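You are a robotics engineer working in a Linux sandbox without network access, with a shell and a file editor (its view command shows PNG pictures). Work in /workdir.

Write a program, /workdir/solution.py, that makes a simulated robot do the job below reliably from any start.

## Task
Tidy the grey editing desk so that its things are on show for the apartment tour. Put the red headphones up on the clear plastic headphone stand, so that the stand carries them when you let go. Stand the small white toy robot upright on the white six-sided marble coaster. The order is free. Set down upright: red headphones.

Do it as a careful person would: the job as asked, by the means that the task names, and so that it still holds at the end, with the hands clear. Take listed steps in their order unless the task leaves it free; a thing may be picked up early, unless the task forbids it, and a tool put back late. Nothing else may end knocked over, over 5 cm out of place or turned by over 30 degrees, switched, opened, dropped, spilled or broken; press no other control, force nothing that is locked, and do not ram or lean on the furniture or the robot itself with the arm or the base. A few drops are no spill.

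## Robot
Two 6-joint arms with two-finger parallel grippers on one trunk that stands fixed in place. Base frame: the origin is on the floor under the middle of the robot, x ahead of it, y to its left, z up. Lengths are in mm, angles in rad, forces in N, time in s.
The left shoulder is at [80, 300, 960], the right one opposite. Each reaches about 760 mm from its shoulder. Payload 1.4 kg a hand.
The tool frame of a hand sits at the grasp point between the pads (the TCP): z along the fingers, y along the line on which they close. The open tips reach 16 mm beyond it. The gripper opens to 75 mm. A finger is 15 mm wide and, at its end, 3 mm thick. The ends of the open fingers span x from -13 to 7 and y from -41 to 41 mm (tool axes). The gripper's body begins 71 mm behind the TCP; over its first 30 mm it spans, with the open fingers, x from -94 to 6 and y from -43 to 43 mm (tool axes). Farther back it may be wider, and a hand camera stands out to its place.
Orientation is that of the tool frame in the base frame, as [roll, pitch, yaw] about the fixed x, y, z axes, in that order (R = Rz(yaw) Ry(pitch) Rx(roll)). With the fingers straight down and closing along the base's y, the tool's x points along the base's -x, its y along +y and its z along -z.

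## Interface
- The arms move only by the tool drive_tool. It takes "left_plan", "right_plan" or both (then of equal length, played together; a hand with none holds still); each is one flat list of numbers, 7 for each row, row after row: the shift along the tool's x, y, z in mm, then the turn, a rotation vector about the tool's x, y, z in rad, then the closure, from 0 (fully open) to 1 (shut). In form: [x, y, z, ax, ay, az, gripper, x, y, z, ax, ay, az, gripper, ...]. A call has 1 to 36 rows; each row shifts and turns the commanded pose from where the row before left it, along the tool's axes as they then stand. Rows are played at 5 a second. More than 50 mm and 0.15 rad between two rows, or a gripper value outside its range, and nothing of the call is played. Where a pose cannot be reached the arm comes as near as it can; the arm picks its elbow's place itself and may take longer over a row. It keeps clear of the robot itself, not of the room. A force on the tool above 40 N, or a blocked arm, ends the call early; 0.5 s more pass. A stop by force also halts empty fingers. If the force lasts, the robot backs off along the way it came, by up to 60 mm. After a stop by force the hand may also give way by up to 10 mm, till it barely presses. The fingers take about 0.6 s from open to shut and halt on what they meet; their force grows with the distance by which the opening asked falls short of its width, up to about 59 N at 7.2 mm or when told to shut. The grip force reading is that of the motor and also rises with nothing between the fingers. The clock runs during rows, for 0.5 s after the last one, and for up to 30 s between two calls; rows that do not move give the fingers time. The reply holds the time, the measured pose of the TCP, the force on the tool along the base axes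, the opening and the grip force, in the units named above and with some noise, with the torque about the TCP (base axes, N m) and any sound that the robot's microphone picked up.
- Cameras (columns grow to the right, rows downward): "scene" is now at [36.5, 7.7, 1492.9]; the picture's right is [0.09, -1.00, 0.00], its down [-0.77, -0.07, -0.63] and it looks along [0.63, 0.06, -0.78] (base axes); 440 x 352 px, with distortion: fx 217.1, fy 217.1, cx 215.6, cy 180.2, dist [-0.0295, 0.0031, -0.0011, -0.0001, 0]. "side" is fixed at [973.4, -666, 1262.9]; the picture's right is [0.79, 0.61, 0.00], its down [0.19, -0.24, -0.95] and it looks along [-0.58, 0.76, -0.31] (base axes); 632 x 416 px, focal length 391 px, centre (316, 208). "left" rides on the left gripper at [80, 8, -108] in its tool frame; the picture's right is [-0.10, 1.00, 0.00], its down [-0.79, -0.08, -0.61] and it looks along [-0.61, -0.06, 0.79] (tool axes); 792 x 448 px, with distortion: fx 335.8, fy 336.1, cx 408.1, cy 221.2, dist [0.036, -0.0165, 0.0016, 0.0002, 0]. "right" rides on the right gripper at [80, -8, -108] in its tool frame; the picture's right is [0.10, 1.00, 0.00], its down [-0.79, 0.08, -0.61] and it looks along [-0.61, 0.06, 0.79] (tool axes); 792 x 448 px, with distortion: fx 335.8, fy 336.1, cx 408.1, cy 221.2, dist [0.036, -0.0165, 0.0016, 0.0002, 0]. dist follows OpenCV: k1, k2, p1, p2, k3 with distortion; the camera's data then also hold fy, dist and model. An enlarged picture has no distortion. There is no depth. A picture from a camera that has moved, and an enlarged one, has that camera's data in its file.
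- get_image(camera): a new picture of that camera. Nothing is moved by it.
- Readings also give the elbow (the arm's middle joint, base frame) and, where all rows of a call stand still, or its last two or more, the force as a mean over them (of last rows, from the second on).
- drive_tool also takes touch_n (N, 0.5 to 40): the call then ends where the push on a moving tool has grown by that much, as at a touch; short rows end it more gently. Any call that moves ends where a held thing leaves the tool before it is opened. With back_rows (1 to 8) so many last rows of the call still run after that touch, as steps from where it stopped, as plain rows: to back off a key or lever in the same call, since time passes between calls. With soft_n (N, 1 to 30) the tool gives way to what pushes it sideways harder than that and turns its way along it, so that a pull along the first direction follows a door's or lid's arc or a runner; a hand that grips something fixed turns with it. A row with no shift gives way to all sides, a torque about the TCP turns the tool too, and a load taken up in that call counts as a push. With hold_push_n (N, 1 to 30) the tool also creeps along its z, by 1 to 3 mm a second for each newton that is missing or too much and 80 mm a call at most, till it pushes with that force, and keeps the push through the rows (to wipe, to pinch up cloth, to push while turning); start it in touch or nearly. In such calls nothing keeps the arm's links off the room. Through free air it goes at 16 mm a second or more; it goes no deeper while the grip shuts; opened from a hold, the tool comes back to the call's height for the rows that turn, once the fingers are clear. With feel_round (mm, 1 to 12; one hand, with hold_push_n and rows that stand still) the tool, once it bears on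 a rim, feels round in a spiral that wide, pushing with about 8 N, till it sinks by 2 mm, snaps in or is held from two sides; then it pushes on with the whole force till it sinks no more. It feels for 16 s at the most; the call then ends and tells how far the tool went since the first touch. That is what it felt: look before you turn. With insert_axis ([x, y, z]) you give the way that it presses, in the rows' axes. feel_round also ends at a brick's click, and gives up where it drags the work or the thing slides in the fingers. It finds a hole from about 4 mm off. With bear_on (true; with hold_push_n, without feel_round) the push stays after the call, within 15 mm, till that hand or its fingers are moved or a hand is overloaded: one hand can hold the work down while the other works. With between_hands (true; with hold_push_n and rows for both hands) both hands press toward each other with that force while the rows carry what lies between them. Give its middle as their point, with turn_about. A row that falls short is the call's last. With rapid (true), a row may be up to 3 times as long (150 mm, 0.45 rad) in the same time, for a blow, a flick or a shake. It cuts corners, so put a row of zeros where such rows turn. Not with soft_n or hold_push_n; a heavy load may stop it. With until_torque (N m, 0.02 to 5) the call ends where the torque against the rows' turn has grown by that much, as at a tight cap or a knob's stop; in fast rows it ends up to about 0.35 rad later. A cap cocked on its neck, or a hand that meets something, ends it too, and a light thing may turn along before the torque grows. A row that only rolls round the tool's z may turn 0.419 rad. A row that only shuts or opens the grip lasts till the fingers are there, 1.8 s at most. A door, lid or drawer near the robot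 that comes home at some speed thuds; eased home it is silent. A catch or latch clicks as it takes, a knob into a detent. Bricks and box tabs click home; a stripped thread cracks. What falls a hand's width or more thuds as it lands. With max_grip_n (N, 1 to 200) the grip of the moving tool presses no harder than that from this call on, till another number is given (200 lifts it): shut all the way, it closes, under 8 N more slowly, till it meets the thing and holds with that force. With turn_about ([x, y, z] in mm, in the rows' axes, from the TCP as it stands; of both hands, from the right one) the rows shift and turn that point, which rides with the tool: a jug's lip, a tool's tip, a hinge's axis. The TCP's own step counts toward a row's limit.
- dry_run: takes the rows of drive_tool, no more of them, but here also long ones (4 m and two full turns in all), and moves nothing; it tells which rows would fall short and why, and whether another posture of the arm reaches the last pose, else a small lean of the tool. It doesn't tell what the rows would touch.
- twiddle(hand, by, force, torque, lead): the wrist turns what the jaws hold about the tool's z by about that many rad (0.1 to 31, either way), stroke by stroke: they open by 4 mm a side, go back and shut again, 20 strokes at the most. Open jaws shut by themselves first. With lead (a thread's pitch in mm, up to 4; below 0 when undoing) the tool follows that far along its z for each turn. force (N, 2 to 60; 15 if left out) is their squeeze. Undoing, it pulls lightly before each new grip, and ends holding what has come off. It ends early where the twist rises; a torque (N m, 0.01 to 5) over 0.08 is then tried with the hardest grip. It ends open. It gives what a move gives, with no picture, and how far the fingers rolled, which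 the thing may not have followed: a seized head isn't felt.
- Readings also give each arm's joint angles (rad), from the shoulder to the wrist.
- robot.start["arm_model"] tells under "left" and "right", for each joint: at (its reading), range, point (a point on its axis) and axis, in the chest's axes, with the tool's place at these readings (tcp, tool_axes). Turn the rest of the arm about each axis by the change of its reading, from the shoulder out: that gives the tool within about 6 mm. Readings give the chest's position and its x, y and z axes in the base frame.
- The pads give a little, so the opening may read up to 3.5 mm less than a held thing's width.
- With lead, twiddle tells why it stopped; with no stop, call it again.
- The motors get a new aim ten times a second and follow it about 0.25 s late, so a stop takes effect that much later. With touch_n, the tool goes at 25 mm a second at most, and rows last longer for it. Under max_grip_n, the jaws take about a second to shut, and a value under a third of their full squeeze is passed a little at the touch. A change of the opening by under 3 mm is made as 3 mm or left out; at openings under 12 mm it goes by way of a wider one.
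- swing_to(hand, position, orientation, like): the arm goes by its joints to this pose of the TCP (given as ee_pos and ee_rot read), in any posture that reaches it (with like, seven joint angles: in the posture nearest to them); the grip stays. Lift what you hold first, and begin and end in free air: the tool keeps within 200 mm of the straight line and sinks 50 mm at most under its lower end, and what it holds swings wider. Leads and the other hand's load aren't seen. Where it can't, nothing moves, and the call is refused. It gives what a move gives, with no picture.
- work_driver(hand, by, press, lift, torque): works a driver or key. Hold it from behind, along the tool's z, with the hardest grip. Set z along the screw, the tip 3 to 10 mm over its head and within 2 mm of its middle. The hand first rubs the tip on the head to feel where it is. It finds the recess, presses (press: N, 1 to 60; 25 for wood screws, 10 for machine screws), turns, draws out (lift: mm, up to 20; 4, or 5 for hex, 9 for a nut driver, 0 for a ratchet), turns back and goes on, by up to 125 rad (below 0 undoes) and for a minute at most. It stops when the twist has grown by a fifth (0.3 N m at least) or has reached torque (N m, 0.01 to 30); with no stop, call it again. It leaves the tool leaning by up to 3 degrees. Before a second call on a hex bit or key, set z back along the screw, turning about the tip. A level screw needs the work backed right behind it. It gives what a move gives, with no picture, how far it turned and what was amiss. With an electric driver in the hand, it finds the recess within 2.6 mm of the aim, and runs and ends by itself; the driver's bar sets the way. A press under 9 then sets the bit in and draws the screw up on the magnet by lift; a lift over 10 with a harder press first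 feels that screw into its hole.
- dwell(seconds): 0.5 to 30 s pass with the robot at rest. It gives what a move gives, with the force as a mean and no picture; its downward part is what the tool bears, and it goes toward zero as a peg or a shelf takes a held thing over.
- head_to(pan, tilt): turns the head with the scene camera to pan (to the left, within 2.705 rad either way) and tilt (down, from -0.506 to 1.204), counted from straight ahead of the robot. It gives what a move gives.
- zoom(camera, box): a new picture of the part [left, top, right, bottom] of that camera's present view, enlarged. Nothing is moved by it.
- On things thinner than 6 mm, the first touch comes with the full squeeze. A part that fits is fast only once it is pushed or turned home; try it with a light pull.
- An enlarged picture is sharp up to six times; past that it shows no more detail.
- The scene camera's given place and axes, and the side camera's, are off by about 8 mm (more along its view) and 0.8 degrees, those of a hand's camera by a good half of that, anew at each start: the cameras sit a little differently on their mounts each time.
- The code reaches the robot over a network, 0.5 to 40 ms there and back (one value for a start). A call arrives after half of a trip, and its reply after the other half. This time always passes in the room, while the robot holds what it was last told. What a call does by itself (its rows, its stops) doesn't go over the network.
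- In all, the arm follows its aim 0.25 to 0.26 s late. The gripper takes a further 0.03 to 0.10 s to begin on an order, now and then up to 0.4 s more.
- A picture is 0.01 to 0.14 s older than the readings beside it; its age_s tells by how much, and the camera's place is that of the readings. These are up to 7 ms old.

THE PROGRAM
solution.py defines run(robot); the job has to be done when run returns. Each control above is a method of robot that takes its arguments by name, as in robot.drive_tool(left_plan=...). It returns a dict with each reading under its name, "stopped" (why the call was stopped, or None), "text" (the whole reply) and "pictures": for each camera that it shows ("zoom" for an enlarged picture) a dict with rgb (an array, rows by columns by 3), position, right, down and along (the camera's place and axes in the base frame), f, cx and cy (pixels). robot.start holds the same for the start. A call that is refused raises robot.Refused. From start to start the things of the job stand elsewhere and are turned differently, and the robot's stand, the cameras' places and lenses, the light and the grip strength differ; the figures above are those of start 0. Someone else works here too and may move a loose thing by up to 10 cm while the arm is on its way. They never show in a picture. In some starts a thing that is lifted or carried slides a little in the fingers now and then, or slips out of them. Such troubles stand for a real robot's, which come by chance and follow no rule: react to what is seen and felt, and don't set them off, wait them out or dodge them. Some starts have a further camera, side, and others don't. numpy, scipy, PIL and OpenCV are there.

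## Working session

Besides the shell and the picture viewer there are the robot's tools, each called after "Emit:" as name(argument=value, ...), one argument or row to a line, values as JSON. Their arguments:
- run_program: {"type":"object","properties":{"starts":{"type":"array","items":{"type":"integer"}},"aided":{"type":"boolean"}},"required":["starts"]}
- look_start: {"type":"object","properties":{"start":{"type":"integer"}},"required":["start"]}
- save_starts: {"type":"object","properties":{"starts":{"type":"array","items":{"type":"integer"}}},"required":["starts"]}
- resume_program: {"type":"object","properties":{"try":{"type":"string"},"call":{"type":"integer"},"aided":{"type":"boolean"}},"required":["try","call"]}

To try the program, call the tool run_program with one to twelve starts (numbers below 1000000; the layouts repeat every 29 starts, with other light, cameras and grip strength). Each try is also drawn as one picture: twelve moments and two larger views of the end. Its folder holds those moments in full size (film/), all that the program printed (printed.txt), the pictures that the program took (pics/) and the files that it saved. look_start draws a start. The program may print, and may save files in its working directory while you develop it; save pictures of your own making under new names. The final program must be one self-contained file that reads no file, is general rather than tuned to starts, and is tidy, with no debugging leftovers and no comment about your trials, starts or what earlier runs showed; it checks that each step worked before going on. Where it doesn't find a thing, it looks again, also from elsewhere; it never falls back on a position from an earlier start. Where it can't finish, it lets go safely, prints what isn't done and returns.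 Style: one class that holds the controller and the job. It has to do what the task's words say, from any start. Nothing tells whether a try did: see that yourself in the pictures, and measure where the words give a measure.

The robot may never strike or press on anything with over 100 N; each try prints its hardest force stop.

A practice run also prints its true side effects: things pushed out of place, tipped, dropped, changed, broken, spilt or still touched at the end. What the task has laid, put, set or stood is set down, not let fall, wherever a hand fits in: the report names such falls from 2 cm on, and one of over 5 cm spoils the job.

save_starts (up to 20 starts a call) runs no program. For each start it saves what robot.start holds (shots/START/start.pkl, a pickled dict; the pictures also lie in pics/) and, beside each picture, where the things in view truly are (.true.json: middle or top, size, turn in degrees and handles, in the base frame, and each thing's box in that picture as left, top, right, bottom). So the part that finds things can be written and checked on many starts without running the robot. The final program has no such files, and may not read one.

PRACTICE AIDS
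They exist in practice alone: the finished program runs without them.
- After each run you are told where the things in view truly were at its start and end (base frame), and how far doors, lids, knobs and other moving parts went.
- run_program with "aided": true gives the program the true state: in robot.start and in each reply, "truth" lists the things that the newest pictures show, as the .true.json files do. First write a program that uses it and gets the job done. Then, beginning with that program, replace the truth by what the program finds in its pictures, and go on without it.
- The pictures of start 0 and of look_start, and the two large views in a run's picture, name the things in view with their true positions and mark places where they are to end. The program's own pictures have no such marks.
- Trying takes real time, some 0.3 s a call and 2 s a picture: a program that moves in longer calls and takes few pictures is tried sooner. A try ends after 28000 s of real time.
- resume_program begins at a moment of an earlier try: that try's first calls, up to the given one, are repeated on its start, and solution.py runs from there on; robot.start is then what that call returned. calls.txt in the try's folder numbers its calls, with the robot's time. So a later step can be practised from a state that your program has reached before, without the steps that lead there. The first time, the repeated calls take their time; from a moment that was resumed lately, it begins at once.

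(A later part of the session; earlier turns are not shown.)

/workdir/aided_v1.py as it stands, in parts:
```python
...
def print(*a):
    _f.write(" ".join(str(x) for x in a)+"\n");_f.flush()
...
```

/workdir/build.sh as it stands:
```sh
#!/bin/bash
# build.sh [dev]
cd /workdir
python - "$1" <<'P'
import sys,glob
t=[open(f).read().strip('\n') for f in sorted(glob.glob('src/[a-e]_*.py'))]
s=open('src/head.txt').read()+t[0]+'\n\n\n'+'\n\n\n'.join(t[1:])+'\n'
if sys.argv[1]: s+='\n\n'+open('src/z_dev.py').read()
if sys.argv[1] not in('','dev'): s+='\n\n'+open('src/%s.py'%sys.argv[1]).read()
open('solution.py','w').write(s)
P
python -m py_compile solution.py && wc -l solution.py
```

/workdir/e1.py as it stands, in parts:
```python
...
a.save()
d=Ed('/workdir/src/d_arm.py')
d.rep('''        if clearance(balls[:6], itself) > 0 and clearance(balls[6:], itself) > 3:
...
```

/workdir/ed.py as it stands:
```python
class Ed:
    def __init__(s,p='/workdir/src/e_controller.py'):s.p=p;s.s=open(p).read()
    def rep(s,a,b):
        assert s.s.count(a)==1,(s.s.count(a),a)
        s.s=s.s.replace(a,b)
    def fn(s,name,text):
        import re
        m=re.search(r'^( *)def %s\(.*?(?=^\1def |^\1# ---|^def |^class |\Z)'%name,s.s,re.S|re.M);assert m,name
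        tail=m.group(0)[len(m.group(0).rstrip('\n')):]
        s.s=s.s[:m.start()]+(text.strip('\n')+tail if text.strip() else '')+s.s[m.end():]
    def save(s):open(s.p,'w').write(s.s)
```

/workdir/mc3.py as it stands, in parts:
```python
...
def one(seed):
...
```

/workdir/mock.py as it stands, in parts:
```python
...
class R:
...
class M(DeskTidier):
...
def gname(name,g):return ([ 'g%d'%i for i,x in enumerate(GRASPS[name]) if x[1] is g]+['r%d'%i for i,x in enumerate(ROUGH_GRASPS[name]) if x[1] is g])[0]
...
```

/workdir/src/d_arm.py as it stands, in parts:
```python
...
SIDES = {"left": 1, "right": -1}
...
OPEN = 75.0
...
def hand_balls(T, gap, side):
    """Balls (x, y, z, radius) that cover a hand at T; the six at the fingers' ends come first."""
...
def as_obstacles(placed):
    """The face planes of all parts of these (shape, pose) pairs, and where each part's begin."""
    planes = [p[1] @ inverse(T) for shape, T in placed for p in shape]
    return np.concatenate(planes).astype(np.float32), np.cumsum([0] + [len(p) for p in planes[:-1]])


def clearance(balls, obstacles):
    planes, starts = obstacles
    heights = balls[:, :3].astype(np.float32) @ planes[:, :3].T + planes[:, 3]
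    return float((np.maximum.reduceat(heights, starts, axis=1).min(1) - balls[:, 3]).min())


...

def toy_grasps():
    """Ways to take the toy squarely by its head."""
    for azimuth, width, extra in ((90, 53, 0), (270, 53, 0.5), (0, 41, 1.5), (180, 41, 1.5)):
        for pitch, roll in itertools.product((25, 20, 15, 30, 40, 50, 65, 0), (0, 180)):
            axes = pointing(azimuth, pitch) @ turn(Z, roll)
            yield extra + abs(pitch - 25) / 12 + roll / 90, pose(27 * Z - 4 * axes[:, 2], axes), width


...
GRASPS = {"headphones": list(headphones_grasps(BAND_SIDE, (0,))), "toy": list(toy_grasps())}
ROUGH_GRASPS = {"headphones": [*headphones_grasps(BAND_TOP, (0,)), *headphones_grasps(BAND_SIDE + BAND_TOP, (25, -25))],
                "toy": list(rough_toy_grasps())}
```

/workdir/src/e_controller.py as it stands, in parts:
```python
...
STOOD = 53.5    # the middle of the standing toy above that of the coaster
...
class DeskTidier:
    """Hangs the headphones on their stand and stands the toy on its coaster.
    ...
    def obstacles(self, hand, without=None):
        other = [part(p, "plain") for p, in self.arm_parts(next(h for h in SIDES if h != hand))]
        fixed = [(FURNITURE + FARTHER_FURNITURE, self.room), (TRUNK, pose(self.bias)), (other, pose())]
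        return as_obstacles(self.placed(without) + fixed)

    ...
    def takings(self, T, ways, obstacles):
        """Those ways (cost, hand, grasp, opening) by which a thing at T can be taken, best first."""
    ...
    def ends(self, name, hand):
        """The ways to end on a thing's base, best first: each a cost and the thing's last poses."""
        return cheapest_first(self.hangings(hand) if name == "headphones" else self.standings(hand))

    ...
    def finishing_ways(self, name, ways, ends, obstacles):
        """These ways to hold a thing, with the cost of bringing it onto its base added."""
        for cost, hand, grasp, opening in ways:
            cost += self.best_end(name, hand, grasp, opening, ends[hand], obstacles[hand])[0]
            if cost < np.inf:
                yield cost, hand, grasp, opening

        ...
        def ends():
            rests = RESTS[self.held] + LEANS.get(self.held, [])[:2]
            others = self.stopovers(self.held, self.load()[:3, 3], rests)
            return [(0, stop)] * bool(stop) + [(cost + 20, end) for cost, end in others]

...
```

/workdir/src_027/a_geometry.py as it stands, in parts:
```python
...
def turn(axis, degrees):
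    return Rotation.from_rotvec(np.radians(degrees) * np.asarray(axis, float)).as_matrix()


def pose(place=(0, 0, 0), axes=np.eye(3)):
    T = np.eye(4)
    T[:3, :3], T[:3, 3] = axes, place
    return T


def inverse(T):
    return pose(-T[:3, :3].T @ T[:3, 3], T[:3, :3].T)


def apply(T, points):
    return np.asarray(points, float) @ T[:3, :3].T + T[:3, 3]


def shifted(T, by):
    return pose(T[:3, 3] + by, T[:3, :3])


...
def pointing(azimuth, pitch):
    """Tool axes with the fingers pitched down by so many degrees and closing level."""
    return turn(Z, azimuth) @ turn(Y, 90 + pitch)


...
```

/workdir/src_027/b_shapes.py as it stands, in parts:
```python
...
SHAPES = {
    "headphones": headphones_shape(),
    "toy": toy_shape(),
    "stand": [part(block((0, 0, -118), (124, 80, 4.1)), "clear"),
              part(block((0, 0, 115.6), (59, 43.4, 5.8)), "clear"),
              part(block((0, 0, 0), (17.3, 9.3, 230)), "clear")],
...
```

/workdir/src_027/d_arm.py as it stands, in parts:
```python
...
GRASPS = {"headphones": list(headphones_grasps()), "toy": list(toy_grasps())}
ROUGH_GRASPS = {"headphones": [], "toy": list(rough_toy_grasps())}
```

```bash
cd /workdir && export OMP_NUM_THREADS=1 OPENBLAS_NUM_THREADS=1 && sed -e '/^for seed in map/,$d' mc3.py > mc4.py && cat >> mc4.py <<'P'
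def two(seed):
    r=one(seed);m=LAST;R=inverse(m.room)
    if 'no hand' not in r[4]:return
    name=what;T=m.things[name];ob={h:m.obstacles(h,name) for h in SIDES};ends={h:m.ends(name,h) for h in SIDES}
    square,rough=([(c,h,g,o) for c,g,o in G[name] for h in SIDES] for G in (GRASPS,ROUGH_GRASPS))
    s='%d %s up %s sq %d rough %d fin %d ends %s | '%(seed,r[0].round(),(R@T)[:3,2].round(1),len(m.takings(T,square,ob)),len(m.takings(T,rough,ob)),len(list(m.finishing_ways(name,square,ends,ob))),[len(e) for e in ends.values()])
    s+=' '.join('%s %s'%(k[:3],apply(R,T[:3,3]).round()[:2]) for k,T in m.things.items() if k!=name)
    return s+r[4][:80]
with Pool(2) as pool:
    for s in pool.map(two,range(N_),1):
        if s:print(s)
P
python mc4.py headphones 120
```

```text
1 [710. 284. 795.] up [-0.3  0.9 -0.2] sq 0 rough 0 fin 9 ends [39, 39] | sta [680. 326.] toy [355. 598.] coa [515. 367.] !! no hand can take the headphones to the stand
7 [556. 232. 795.] up [ 0.6  0.8 -0.2] sq 0 rough 0 fin 6 ends [39, 39] | sta [680. 259.] toy [355. 598.] coa [524. 316.] !! no hand can take the headphones to the stand
8 [653. 297. 795.] up [-0.1  1.  -0.2] sq 0 rough 0 fin 10 ends [126, 42] | sta [706. 371.] toy [356. 598.] coa [534. 322.] !! no hand can take the headphones to the stand
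41 [515. 333. 795.] up [ 0.2  1.  -0.2] sq 0 rough 0 fin 10 ends [39, 39] | sta [714. 307.] toy [356. 598.] coa [547. 385.] !! no hand can take the headphones to the stand
59 [646. 356. 795.] up [ 1.   0.2 -0.2] sq 0 rough 0 fin 10 ends [39, 39] | sta [696. 255.] toy [356. 599.] coa [511. 338.] !! no hand can take the headphones to the stand
60 [631. 324. 795.] up [ 0.8 -0.6 -0.2] sq 0 rough 0 fin 6 ends [39, 39] | sta [685. 291.] toy [355. 598.] coa [518. 392.] !! no hand can take the headphones to the stand
76 [365. 365. 795.] up [ 0.8  0.6 -0.2] sq 0 rough 0 fin 7 ends [39, 39] | sta [670. 236.] toy [355. 598.] coa [503. 374.] !! no hand can take the headphones to the stand
94 [455. 265. 795.] up [ 0.6  0.7 -0.2] sq 0 rough 0 fin 10 ends [39, 39] | sta [619. 265.] toy [355. 598.] coa [457. 294.] !! no hand can take the headphones to the stand
107 [619. 222. 795.] up [ 0.8  0.6 -0.2] sq 0 rough 0 fin 10 ends [39, 39] | sta [619. 265.] toy [355. 598.] coa [457. 294.] !! no hand can take the headphones to the stand
108 [130. 352. 795.] up [ 0.   1.  -0.2] sq 0 rough 0 fin 10 ends [39, 39] | sta [660. 304.] toy [356. 598.] coa [468. 304.] !! no hand can take the headphones to the stand
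```

```bash
cd /workdir && export OMP_NUM_THREADS=1 OPENBLAS_NUM_THREADS=1 && cp src_027/d_arm.py src/d_arm.py && python - <<'P'
from ed import Ed
e=Ed('src/d_arm.py')
e.rep('''def toy_grasps():''','''def rough_headphones_grasps():
    """Ways to take fallen headphones by the rim of a cup, which only do to bring them into the open."""
    itself = as_obstacles([(SHAPES["headphones"], pose())])
    for side, pitch, roll in itertools.product((-1, 1), range(-60, 1, 15), (0, 180)):
        axes = turn(Y, side * 18) @ pointing(-90, pitch) @ turn(Z, roll)
        grasp = pose((side * 46, 0, -58) - 24 * axes[:, 2], axes)
        if clearance(hand_balls(grasp, OPEN, 0)[6:], itself) > 3:
            yield 5 - pitch / 15, grasp, 38


def toy_grasps():''')
e.rep('''ROUGH_GRASPS = {"headphones": [],''','''ROUGH_GRASPS = {"headphones": list(rough_headphones_grasps()),''')
e.save()
P
python -c "
from dev import *
print(len(GRASPS['headphones']),len(ROUGH_GRASPS['headphones']))
it=as_obstacles([(SHAPES['headphones'], pose())])
for c,g,o in ROUGH_GRASPS['headphones']:print(c,g[:3,3].round(),g[:3,2].round(2),round(clearance(hand_balls(g,OPEN,0)[:6],it)),round(clearance(hand_balls(g,OPEN,0)[6:],it)))"; python mc4.py headphones 120
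```

```text
30 16
8.0 [-41.  17. -74.] [-0.2 -0.7  0.7] -3 8
8.0 [-41.  17. -74.] [-0.2 -0.7  0.7] -15 3
7.0 [-42.  21. -69.] [-0.1 -0.9  0.5] 5 13
7.0 [-42.  21. -69.] [-0.1 -0.9  0.5] -9 8
6.0 [-44.  23. -64.] [-0.1 -1.   0.2] 8 20
6.0 [-44.  23. -64.] [-0.1 -1.   0.2] -3 13
5.0 [-46.  24. -58.] [ 0. -1.  0.] 8 28
5.0 [-46.  24. -58.] [ 0. -1.  0.] 5 20
8.0 [ 41.  17. -74.] [ 0.2 -0.7  0.7] -3 8
8.0 [ 41.  17. -74.] [ 0.2 -0.7  0.7] -15 3
7.0 [ 42.  21. -69.] [ 0.1 -0.9  0.5] 5 13
7.0 [ 42.  21. -69.] [ 0.1 -0.9  0.5] -9 8
6.0 [ 44.  23. -64.] [ 0.1 -1.   0.2] 8 20
6.0 [ 44.  23. -64.] [ 0.1 -1.   0.2] -3 13
5.0 [ 46.  24. -58.] [ 0. -1.  0.] 8 28
5.0 [ 46.  24. -58.] [ 0. -1.  0.] 5 20
1 [710. 284. 795.] up [-0.3  0.9 -0.2] sq 0 rough 0 fin 9 ends [39, 39] | sta [680. 326.] toy [355. 598.] coa [515. 367.] !! no hand can take the headphones to the stand
8 [653. 297. 795.] up [-0.1  1.  -0.2] sq 0 rough 0 fin 10 ends [126, 42] | sta [706. 371.] toy [356. 598.] coa [534. 322.] !! no hand can take the headphones to the stand
59 [646. 356. 795.] up [ 1.   0.2 -0.2] sq 0 rough 0 fin 10 ends [39, 39] | sta [696. 255.] toy [356. 599.] coa [511. 338.] !! no hand can take the headphones to the stand
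60 [631. 324. 795.] up [ 0.8 -0.6 -0.2] sq 0 rough 0 fin 6 ends [39, 39] | sta [685. 291.] toy [355. 598.] coa [518. 392.] !! no hand can take the headphones to the stand
82 [680. 363. 795.] up [ 0.4 -0.9 -0.2] sq 0 rough 0 fin 10 ends [126, 42] | sta [706. 371.] toy [356. 598.] coa [534. 322.] !! no hand can take the headphones to the stand
95 [596. 307. 795.] up [-0.7  0.7 -0.2] sq 0 rough 0 fin 10 ends [39, 39] | sta [687. 334.] toy [356. 599.] coa [482. 298.] !! no hand can take the headphones to the stand
```

```bash
cd /workdir && export OMP_NUM_THREADS=1 OPENBLAS_NUM_THREADS=1 && python - <<'P'
from ed import Ed
e=Ed('src/d_arm.py')
e.fn('rough_headphones_grasps','''
def rough_headphones_grasps():
    """Ways to take fallen headphones by the rim of a cup, which only do to bring them into the open."""
    for side, (pitch, roll) in itertools.product((-1, 1), ((0, 0), (0, 180), (-15, 0), (-30, 0), (-40, 0))):
        axes = turn(Y, side * 18) @ pointing(-90, pitch) @ turn(Z, roll)
        yield 5 - pitch / 15, pose((side * 46, 0, -58) - 24 * axes[:, 2], axes), 38
''')
e.save()
P
cat > src/forcecup.py <<'P'
_plan0 = DeskTidier.plan; _once = [1]
def plan(self, name):
    if name == "headphones" and _once:
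        _once.pop()
        t = self.takings; n = [0]
        def takings(T, ways, ob):
            n[0] += 1
            return [] if n[0] == 1 else t(T, ways, ob)
        self.takings = takings
        try: return _plan0(self, name)
        finally: del self.takings
    return _plan0(self, name)
DeskTidier.plan = plan
_see = DeskTidier.see_to
DeskTidier.see_to = lambda self, name, n: _see(self, name, n) if name == "headphones" else (self.things.__setitem__("toy", shifted(self.things["coaster"], STOOD * Z)) or True)
P
python - <<'P'
from mock import *
for n in (0,5,9,14,20):
    m=M(n);name='headphones';T=m.things[name];ob={h:m.obstacles(h,name) for h in SIDES}
    print(n,T[:3,2].round(2),[(round(c,1),h,gname(name,g)) for c,h,g,o in m.takings(T,[(c,h,g,o) for c,g,o in ROUGH_GRASPS[name] for h in SIDES],ob)])
P
python mc4.py headphones 120 | cut -c1-70
```

```text
0 [ 0.7 -0.7 -0.2] [(np.float64(5.5), 'right', 'r0'), (np.float64(5.7), 'right', 'r1'), (np.float64(6.5), 'left', 'r7'), (np.float64(6.6), 'left', 'r2'), (np.float64(7.0), 'left', 'r8'), (np.float64(7.0), 'left', 'r3'), (np.float64(7.7), 'left', 'r9'), (np.float64(7.8), 'left', 'r4'), (np.float64(8.5), 'right', 'r2'), (np.float64(10.6), 'right', 'r8'), (np.float64(10.9), 'right', 'r9')]
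5 [ 0.7 -0.7 -0.2] [(np.float64(6.3), 'right', 'r0'), (np.float64(7.0), 'left', 'r8'), (np.float64(7.1), 'left', 'r3'), (np.float64(7.7), 'left', 'r9'), (np.float64(7.8), 'left', 'r4'), (np.float64(8.1), 'left', 'r2'), (np.float64(8.4), 'left', 'r7')]
9 [ 0.7 -0.7 -0.2] [(np.float64(5.5), 'right', 'r0'), (np.float64(5.7), 'right', 'r1'), (np.float64(6.5), 'left', 'r7'), (np.float64(6.6), 'left', 'r2'), (np.float64(7.0), 'left', 'r8'), (np.float64(7.0), 'left', 'r3'), (np.float64(7.7), 'left', 'r9'), (np.float64(7.8), 'left', 'r4'), (np.float64(8.5), 'right', 'r2'), (np.float64(10.6), 'right', 'r8'), (np.float64(10.9), 'right', 'r9')]
14 [ 0.7 -0.7 -0.2] [(np.float64(5.5), 'right', 'r0'), (np.float64(5.7), 'right', 'r1'), (np.float64(6.5), 'left', 'r7'), (np.float64(6.6), 'left', 'r2'), (np.float64(7.0), 'left', 'r8'), (np.float64(7.0), 'left', 'r3'), (np.float64(7.7), 'left', 'r9'), (np.float64(7.8), 'left', 'r4'), (np.float64(8.5), 'right', 'r2'), (np.float64(10.6), 'right', 'r8'), (np.float64(10.9), 'right', 'r9')]
20 [ 0.7 -0.7 -0.2] [(np.float64(5.5), 'right', 'r0'), (np.float64(5.9), 'right', 'r1'), (np.float64(7.0), 'left', 'r8'), (np.float64(7.0), 'left', 'r3'), (np.float64(7.6), 'left', 'r2'), (np.float64(7.6), 'left', 'r7'), (np.float64(7.7), 'left', 'r9'), (np.float64(7.8), 'right', 'r2'), (np.float64(7.8), 'left', 'r4'), (np.float64(10.3), 'right', 'r8'), (np.float64(11.1), 'right', 'r9')]
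1 [710. 284. 795.] up [-0.3  0.9 -0.2] sq 0 rough 0 fin 9 ends [39, 39
8 [653. 297. 795.] up [-0.1  1.  -0.2] sq 0 rough 0 fin 10 ends [126, 
59 [646. 356. 795.] up [ 1.   0.2 -0.2] sq 0 rough 0 fin 10 ends [39, 
60 [631. 324. 795.] up [ 0.8 -0.6 -0.2] sq 0 rough 0 fin 6 ends [39, 3
82 [680. 363. 795.] up [ 0.4 -0.9 -0.2] sq 0 rough 0 fin 10 ends [126,
95 [596. 307. 795.] up [-0.7  0.7 -0.2] sq 0 rough 0 fin 10 ends [39, 
```

```bash
cd /workdir && ./build.sh forcecup
```

```text
1516 solution.py
```

Emit:
run_program(
  starts=[0,5,9],
  aided=true,
)

```text
start 0: the program ran to its end; ended at 93 s after 90 calls; force stops 0; side effects: none; picture: runs/028_start0/film.png
truly, at the start (base frame, mm): red headphones middle [425.0, 28.0, 794.0], turned 45.0 degrees; headphone stand middle [634.0, -265.0, 880.0], turned -151.0 degrees; toy robot middle [674.0, 172.0, 917.0], turned -93.0 degrees; marble coaster middle [695.0, -104.0, 765.0], turned 142.0 degrees; wide video plug middle [273.0, 416.0, 764.0], turned -148.0 degrees; left monitor middle [356.0, 580.0, 935.0], turned -26.0 degrees; memory stick middle [208.0, 530.0, 864.0], turned -41.0 degrees; left monitor screen middle [347.0, 563.0, 1080.0], turned to -0.0 degrees (shut -2.0, open 18.0); right desk drawer middle [560.0, -45.0, 683.0], slid to 0.0 (shut 0.0, open 180.0); right monitor middle [744.0, 192.0, 935.0], turned -66.0 degrees; right monitor screen middle [726.0, 186.0, 1080.0], turned to -0.0 degrees (shut -2.0, open 18.0); left white drawer middle [192.0, 637.0, 792.0], slid to 0.0 (shut 0.0, open 180.0); card reader middle [192.0, 656.0, 868.0], turned -57.0 degrees; plug adapter middle [122.0, 631.0, 863.0], turned -20.0 degrees; right white drawer middle [759.0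, 70.0, 792.0], slid to 0.0 (shut 0.0, open 180.0)
truly, at the end (base frame, mm): red headphones middle [634.0, -267.0, 904.0], turned 100.0 degrees; headphone stand middle [634.0, -265.0, 880.0], turned -151.0 degrees; toy robot middle [674.0, 172.0, 917.0], turned -93.0 degrees; marble coaster middle [695.0, -104.0, 765.0], turned 142.0 degrees; wide video plug middle [273.0, 416.0, 764.0], turned -148.0 degrees; left monitor screen middle [347.0, 563.0, 1080.0], turned to -0.0 degrees (shut -2.0, open 18.0); memory stick middle [208.0, 530.0, 864.0], turned -41.0 degrees; left monitor middle [356.0, 580.0, 935.0], turned -26.0 degrees; charging cable middle [580.0, 306.0, 763.0]; card reader middle [192.0, 656.0, 868.0], turned -57.0 degrees; left white drawer middle [192.0, 637.0, 792.0], slid to 0.0 (shut 0.0, open 180.0); right monitor screen middle [726.0, 186.0, 1080.0], turned to -0.0 degrees (shut -2.0, open 18.0); right desk drawer middle [560.0, -45.0, 683.0], slid to 0.0 (shut 0.0, open 180.0); right monitor middle [744.0, 192.0, 935.0], turned -66.0 degrees
truly, parts that move: left monitor screen turns from -2 (shut) to 18 (open) degrees: -0 at the start, -0 to -0 on the way, -0 at the end; right desk drawer slides from 0 (shut) to 180 (open) mm: 0 at the start, 0 to 0 on the way, 0 at the end; right monitor screen turns from -2 (shut) to 18 (open) degrees: -0 at the start, -0 to -0 on the way, -0 at the end; left white drawer slides from 0 (shut) to 180 (open) mm: 0 at the start, 0 to 0 on the way, 0 at the end; right white drawer slides from 0 (shut) to 180 (open) mm: 0 at the start, 0 to 0 on the way, 0 at the end; left monitor power button slides from 0 (shut) to 2 (open) mm: -0 at the start, -0 to -0 on the way, -0 at the end; right monitor power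 button slides from 0 (shut) to 2 (open) mm: -0 at the start, -0 to -0 on the way, -0 at the end; printer print button slides from 0 (shut) to 2 (open) mm: -0 at the start, -0 to -0 on the way, -0 at the end
Done: the headphones on the stand.
Done: the toy on the coaster.
calls 90 cpu 24

start 5: the program ran to its end; ended at 94 s after 88 calls; force stops 0; side effects: none; picture: runs/028_start5/film.png
truly, at the start (base frame, mm): red headphones middle [495.0, 28.0, 794.0], turned 45.0 degrees; headphone stand middle [792.0, -249.0, 880.0], turned 131.0 degrees; toy robot middle [745.0, 172.0, 917.0], turned -93.0 degrees; marble coaster middle [622.0, -130.0, 765.0], turned 119.0 degrees; wide video plug middle [344.0, 416.0, 764.0], turned -148.0 degrees; video cable middle [461.0, 434.0, 763.0]; charging cable middle [651.0, 306.0, 763.0]; left monitor middle [427.0, 580.0, 935.0], turned -26.0 degrees; left desk drawer middle [175.0, 411.0, 683.0], slid to 0.0 (shut 0.0, open 300.0); left monitor screen middle [418.0, 563.0, 1080.0], turned to -0.0 degrees (shut -2.0, open 18.0); left white drawer middle [263.0, 637.0, 792.0], slid to 0.0 (shut 0.0, open 180.0); card reader middle [263.0, 656.0, 868.0], turned -57.0 degrees; plug adapter middle [193.0, 631.0, 863.0], turned -20.0 degrees; right desk drawer middle [631.0, -45.0, 683.0], slid to 0.0 (shut 0.0, open 180.0); right monitor middle [815.0, 192.0, 935.0], turned -66.0 degrees
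truly, at the end (base frame, mm): red headphones middle [784.0, -249.0, 904.0], turned 80.0 degrees; headphone stand middle [792.0, -249.0, 880.0], turned 131.0 degrees; toy robot middle [745.0, 172.0, 917.0], turned -93.0 degrees; marble coaster middle [622.0, -130.0, 765.0], turned 119.0 degrees; wide video plug middle [344.0, 416.0, 764.0], turned -148.0 degrees; memory stick middle [279.0, 530.0, 864.0], turned -41.0 degrees; left monitor screen middle [418.0, 563.0, 1080.0], turned to -0.0 degrees (shut -2.0, open 18.0); video cable middle [461.0, 434.0, 763.0]; left monitor middle [427.0, 580.0, 935.0], turned -26.0 degrees; left desk drawer middle [175.0, 411.0, 683.0], slid to 0.0 (shut 0.0, open 300.0); card reader middle [263.0, 656.0, 868.0], turned -57.0 degrees; plug adapter middle [193.0, 631.0, 863.0], turned -20.0 degrees; left white drawer middle [263.0, 637.0, 792.0], slid to 0.0 (shut 0.0, open 180.0); charging cable middle [651.0, 306.0, 763.0]
truly, parts that move: left desk drawer slides from 0 (shut) to 300 (open) mm: 0 at the start, 0 to 0 on the way, 0 at the end; left monitor screen turns from -2 (shut) to 18 (open) degrees: -0 at the start, -0 to -0 on the way, -0 at the end; left white drawer slides from 0 (shut) to 180 (open) mm: 0 at the start, 0 to 0 on the way, 0 at the end; right desk drawer slides from 0 (shut) to 180 (open) mm: 0 at the start, 0 to 0 on the way, 0 at the end; left monitor power button slides from 0 (shut) to 2 (open) mm: -0 at the start, -0 to -0 on the way, -0 at the end; right monitor screen turns from -2 (shut) to 18 (open) degrees: -0 at the start, -0 to -0 on the way, -0 at the end; right white drawer slides from 0 (shut) to 180 (open) mm: 0 at the start, 0 to 0 on the way, 0 at the end; right monitor power button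 slides from 0 (shut) to 2 (open) mm: -0 at the start, -0 to -0 on the way, -0 at the end
Done: the headphones on the stand.
Done: the toy on the coaster.
calls 88 cpu 21

start 9: the program ran to its end; ended at 100 s after 90 calls; force stops 0; side effects: none; picture: runs/028_start9/film.png
truly, at the start (base frame, mm): red headphones middle [425.0, 28.0, 794.0], turned 45.0 degrees; headphone stand middle [721.0, -250.0, 880.0], turned 62.0 degrees; toy robot middle [674.0, 172.0, 917.0], turned -93.0 degrees; marble coaster middle [584.0, -122.0, 765.0], turned 136.0 degrees; video cable middle [390.0, 434.0, 763.0]; wide video plug middle [273.0, 416.0, 764.0], turned -148.0 degrees; left monitor power button middle [562.0, 442.0, 936.0], slid to -0.0 (shut 0.0, open 2.0); left monitor middle [356.0, 580.0, 935.0], turned -26.0 degrees; memory stick middle [208.0, 530.0, 864.0], turned -41.0 degrees; left monitor screen middle [347.0, 563.0, 1080.0], turned to -0.0 degrees (shut -2.0, open 18.0); right desk drawer middle [560.0, -45.0, 683.0], slid to 0.0 (shut 0.0, open 180.0); right monitor middle [744.0, 192.0, 935.0], turned -66.0 degrees; left desk drawer middle [104.0, 411.0, 683.0], slid to 0.0 (shut 0.0, open 300.0); right monitor screen middle [726.0, 186.0, 1080.0], turned to -0.0 degrees (shut -2.0, open 18.0); left white drawer middle [192.0, 637.0, 792.0], slid to 0.0 (shut 0.0, open 180.0); card reader middle [192.0, 656.0, 868.0], turned -57.0 degrees
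truly, at the end (base frame, mm): red headphones middle [722.0, -249.0, 906.0], turned 80.0 degrees; headphone stand middle [721.0, -250.0, 880.0], turned 62.0 degrees; toy robot middle [674.0, 172.0, 917.0], turned -93.0 degrees; marble coaster middle [584.0, -122.0, 765.0], turned 136.0 degrees; wide video plug middle [273.0, 416.0, 764.0], turned -148.0 degrees; left monitor screen middle [347.0, 563.0, 1080.0], turned to -0.0 degrees (shut -2.0, open 18.0); video cable middle [390.0, 434.0, 763.0]; left monitor power button middle [562.0, 442.0, 936.0], slid to -0.0 (shut 0.0, open 2.0); memory stick middle [208.0, 530.0, 864.0], turned -41.0 degrees; left monitor middle [356.0, 580.0, 935.0], turned -26.0 degrees; charging cable middle [580.0, 306.0, 763.0]; card reader middle [192.0, 656.0, 868.0], turned -57.0 degrees; left desk drawer middle [104.0, 411.0, 683.0], slid to 0.0 (shut 0.0, open 300.0); left white drawer middle [192.0, 637.0, 792.0], slid to 0.0 (shut 0.0, open 180.0); right monitor screen middle [726.0, 186.0, 1080.0], turned to -0.0 degrees (shut -2.0, open 18.0); right desk drawer middle [560.0, -45.0, 683.0], slid to 0.0 (shut 0.0, open 180.0)
truly, parts that move: left monitor power button slides from 0 (shut) to 2 (open) mm: -0 at the start, -0 to -0 on the way, -0 at the end; left monitor screen turns from -2 (shut) to 18 (open) degrees: -0 at the start, -0 to -0 on the way, -0 at the end; right desk drawer slides from 0 (shut) to 180 (open) mm: 0 at the start, 0 to 0 on the way, 0 at the end; left desk drawer slides from 0 (shut) to 300 (open) mm: 0 at the start, 0 to 0 on the way, 0 at the end; right monitor screen turns from -2 (shut) to 18 (open) degrees: -0 at the start, -0 to -0 on the way, -0 at the end; left white drawer slides from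 0 (shut) to 180 (open) mm: 0 at the start, 0 to 0 on the way, 0 at the end; right white drawer slides from 0 (shut) to 180 (open) mm: 0 at the start, 0 to 0 on the way, 0 at the end; right monitor power button slides from 0 (shut) to 2 (open) mm: -0 at the start, -0 to -0 on the way, -0 at the end
Done: the headphones on the stand.
Done: the toy on the coaster.
calls 90 cpu 23
```

```bash
cd /workdir && grep -n -E "^ *[0-9]+ +(-> (left|right) g|drive.*load|let_go|put_aside|XX)" runs/028_start0/dev.txt | cut -c1-230 | head -24; grep -h -E "\-> (left|right) g" runs/028_start{5,9}/dev.txt
```

```text
26: 12 -> left g37 stop [419.9  48.5 795. ] yaw 29 tilt 101.0
49: 24 put_aside
51: 25     drive left 4 t=27 [403.  112.7 842.3] F [-1.2, -0.6, -4.9] gap 42.8 load [411.8  41.  805.9] yaw 45 tilt 103.1 TRUE [417.  31. 803.] yaw 45 tilt 103 
52: 26     drive left 3 t=28 [408.4 109.1 860.8] F [0.2, -0.4, -5.4] gap 42.8 load [418.4  36.9 825.7] yaw 45 tilt 101.3 TRUE [424.  27. 823.] yaw 45 tilt 101 
56: 28     drive left 4 t=30 [432.1 120.7 877.3] F [-3.6, 0.7, -3.4] gap 42.8 load [423.3  47.4 842.3] yaw 30 tilt 100.3 TRUE [429.  38. 840.] yaw 30 tilt 100 
60: 30     drive left 4 t=32 [434.8 122.8 852.8] F [-0.8, -1.5, -0.5] gap 42.8 load [424.   47.4 820.9] yaw 30 tilt 100.0 TRUE [431.  39. 817.] yaw 30 tilt 100 
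61: 31     drive left 1 t=33 [431.1 123.5 845.9] F [0.8, -1.4, -0.3] gap 42.8 load [419.6  48.5 813.5] yaw 29 tilt 100.7 TRUE [428.  41. 810.] yaw 30 tilt 100 
64: 33       drive left 1 t=34 [430.5 124.7 839.2] F [-2.6, 0.7, -1.0] gap 42.8 load [419.4  50.6 808.7] yaw 29 tilt 101.0 TRUE [427.  42. 803.] yaw 30 tilt 100 
65: 34       drive left 1 t=35 [431.1 122.9 833.3] F [-0.8, 0.1, -1.3] gap 42.8 load [419.9  48.7 803.1] yaw 29 tilt 100.8 TRUE [428.  41. 797.] yaw 30 tilt 100 
66: 35       drive left 1 t=35 [431.1 123.2 829.9] F [-0.7, 0.3, 1.2] gap 42.8 load [419.9  49.  799.5] yaw 29 tilt 100.8 TRUE [428.  41. 794.] yaw 30 tilt 100 
67: 36       drive left 1 t=36 [431.3 123.4 829.7] F [1.9, -0.4, 3.4] gap 42.8 load [420.3  49.2 799.3] yaw 29 tilt 100.8 TRUE [428.  41. 794.] yaw 30 tilt 100 
68: 37       drive left 4 t=37 [431.2 123.8 829.9] F [-1.4, 1.5, -0.3] gap 42.8 load [420.2  49.7 799.4] yaw 29 tilt 100.9 TRUE [428.  41. 794.] yaw 30 tilt 100 
69: 37   let_go
92: 44 -> right g0 stop None
114: 55   drive right 4 t=58 [362.5 -41.1 795.4] F [1.6, 1.2, -3.9] gap 31.3 load [414.   41.1 799.7] yaw 29 tilt 99.7 TRUE [423.  30. 797.] yaw 27 tilt 99 
115: 56   drive right 3 t=59 [370.  -38.8 812.8] F [0.2, 0.1, -5.5] gap 31.3 load [421.6  43.1 820.5] yaw 29 tilt 99.8 TRUE [429.  33. 817.] yaw 27 tilt 99 
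123: 58   drive right 7 t=62 [ 443.6 -125.4  859.3] F [7.9, 5.1, -3.3] gap 31.3 load [478.4 -35.9 858.6] yaw 40 tilt 73.9 TRUE [481. -42. 856.] yaw 41 tilt 74 
131: 60   drive right 7 t=64 [ 489.5 -201.1  896.1] F [2.2, 1.1, -4.2] gap 31.3 load [ 509.1 -107.2  878.6] yaw 55 tilt 49.1 TRUE [ 513. -113.  877.] yaw 57 tilt 50 
139: 62   drive right 7 t=67 [ 506.9 -264.1  931.8] F [5.8, 2.8, -3.4] gap 31.3 load [ 515.9 -170.9  895.8] yaw 71 tilt 25.0 TRUE [ 523. -178.  892.] yaw 72 tilt 26 
145: 64   drive right 6 t=69 [ 518.6 -322.7  985.6] F [0.1, 1.1, 0.0] gap 30.9 load [ 531.2 -235.1  931.7] yaw 83 tilt 1.3 TRUE [ 534. -242.  931.] yaw 86 tilt 3 
153: 66   drive right 4 t=71 [ 541.7 -332.5  981.9] F [-5.1, -0.1, -1.0] gap 30.9 load [ 557.1 -244.4  924.5] yaw 83 tilt 0.9 TRUE [ 561. -254.  924.] yaw 84 tilt 1 
159: 68   drive right 4 t=73 [ 570.5 -335.7  992.7] F [-4.3, 0.5, -1.1] gap 30.9 load [ 586.6 -247.5  936.2] yaw 83 tilt 0.9 TRUE [ 589. -257.  935.] yaw 85 tilt 0 
165: 70   drive right 3 t=74 [ 590.8 -341.1  987.6] F [-6.5, -0.4, -1.3] gap 30.9 load [ 606.1 -251.8  931.2] yaw 82 tilt 0.1 TRUE [ 611. -262.  929.] yaw 83 tilt 0 
171: 72   drive right 2 t=76 [ 601.2 -342.5  990.6] F [-4.7, 0.2, -2.0] gap 30.9 load [ 616.3 -253.1  934. ] yaw 83 tilt 0.3 TRUE [ 622. -264.  932.] yaw 83 tilt 0 
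 12 -> left g38 stop [456.1  82.1 795. ] yaw 29 tilt 101.0
 41 -> right g3 stop None
 12 -> right g31 stop [361.4  93.8 795. ] yaw 59 tilt 101.0
 42 -> right g10 stop None
```

View /workdir/runs/028_start5/film.png

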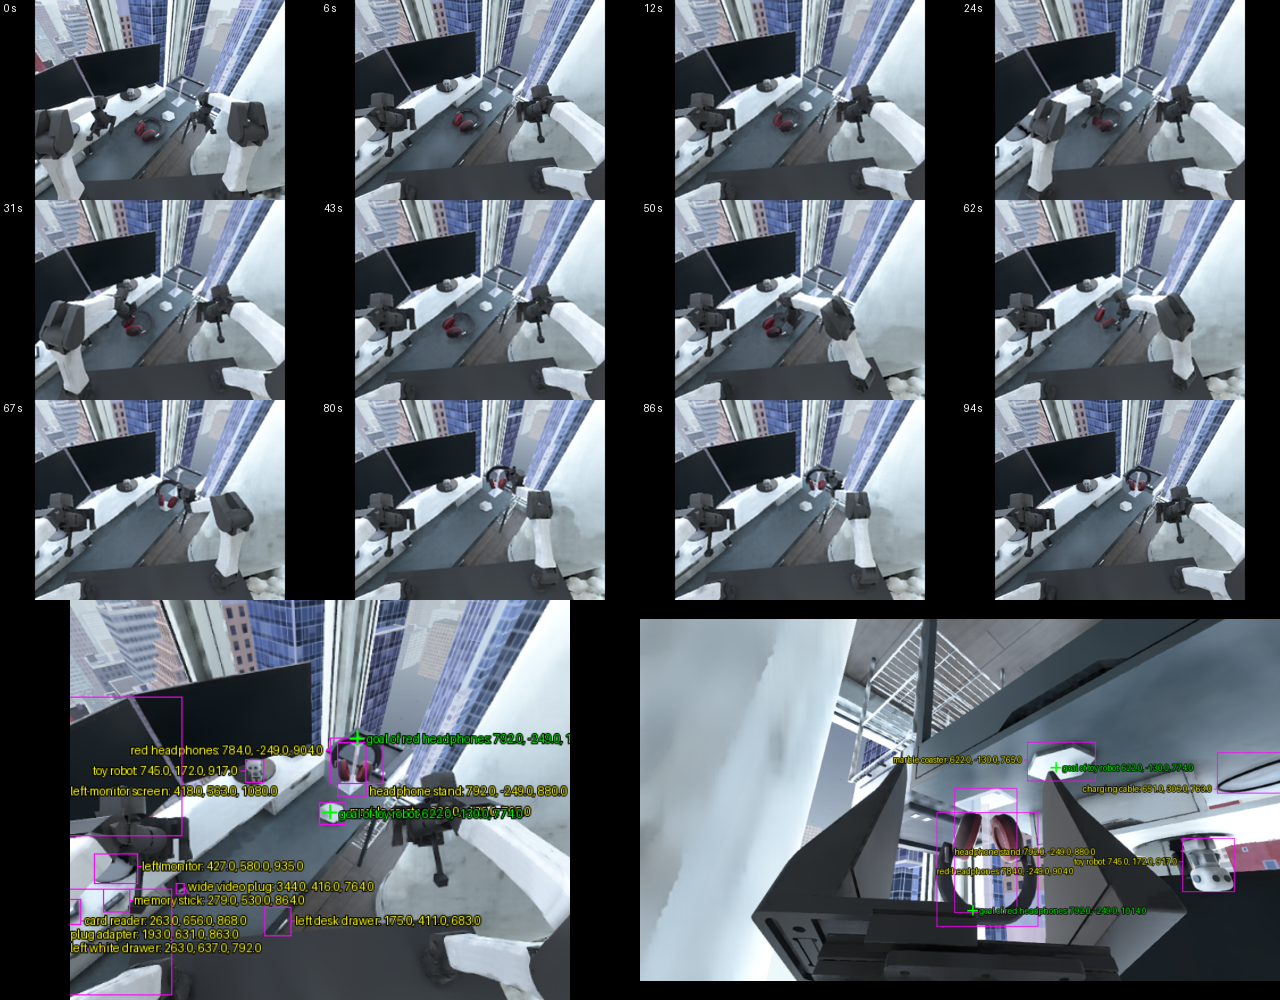

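```bash
cd /workdir && export OMP_NUM_THREADS=1 OPENBLAS_NUM_THREADS=1 && sed -i 's/24 \* axes\[:, 2\], axes), 38/24 * axes[:, 2], axes), 42/' src/d_arm.py && grep -n "axes), 42" src/d_arm.py && python mock.py | awk '{print $1,$2,$3,$4,$5}' | paste - - - - - - | cut -c1-220; python mock.py | grep -c -E '!!|NOGOAL'; ./build.sh dev
```

```text
176:        yield 5 - pitch / 15, pose((side * 46, 0, -58) - 24 * axes[:, 2], axes), 42
0 hea right g0 0.2s	0 toy left g4 0.1s	1 hea right g0 0.2s	1 toy left g0 0.1s	2 hea right g3 0.3s	2 toy left g0 0.1s
3 hea right g3 0.2s	3 toy left g4 0.1s	4 hea right g0 0.2s	4 toy left g0 0.1s	5 hea right g3 0.2s	5 toy left g2 0.1s
6 hea right g0 0.2s	6 toy left g0 0.1s	7 hea right g3 0.6s	7 toy left g0 0.1s	8 hea right g0 0.2s	8 toy left g0 0.1s
9 hea right g3 0.3s	9 toy left g0 0.1s	10 hea right g3 0.2s	10 toy left g0 0.1s	11 hea right g3 0.2s	11 toy left g0 0.1s
12 hea right g3 0.3s	12 toy left g0 0.1s	13 hea right g0 0.2s	13 toy left g0 0.1s	14 hea right g0 0.2s	14 toy left g2 0.1s
15 hea right g3 0.2s	15 toy left g0 0.1s	16 hea right g3 0.7s	16 toy left g0 0.1s	17 hea right g3 0.3s	17 toy left g0 0.1s
18 hea right g0 0.2s	18 toy left g0 0.1s	19 hea right g3 0.2s	19 toy left g0 STOP	20 hea right g3 0.3s	20 toy left g4 0.1s
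21 hea right g10 0.2s	21 toy left g0 0.1s	22 hea right g3 0.2s	22 toy left g4 0.1s	23 hea right g0 0.2s	23 toy left g0 0.1s
24 hea right g3 0.2s	24 toy left g0 0.1s	25 hea right g3 0.5s	25 toy left g0 0.1s	26 hea right g0 0.2s	26 toy left g0 0.1s
27 hea right g3 1.6s	27 toy left g0 0.1s	28 hea right g3 0.8s	28 toy left g0 0.1s		
0
1499 solution.py
```

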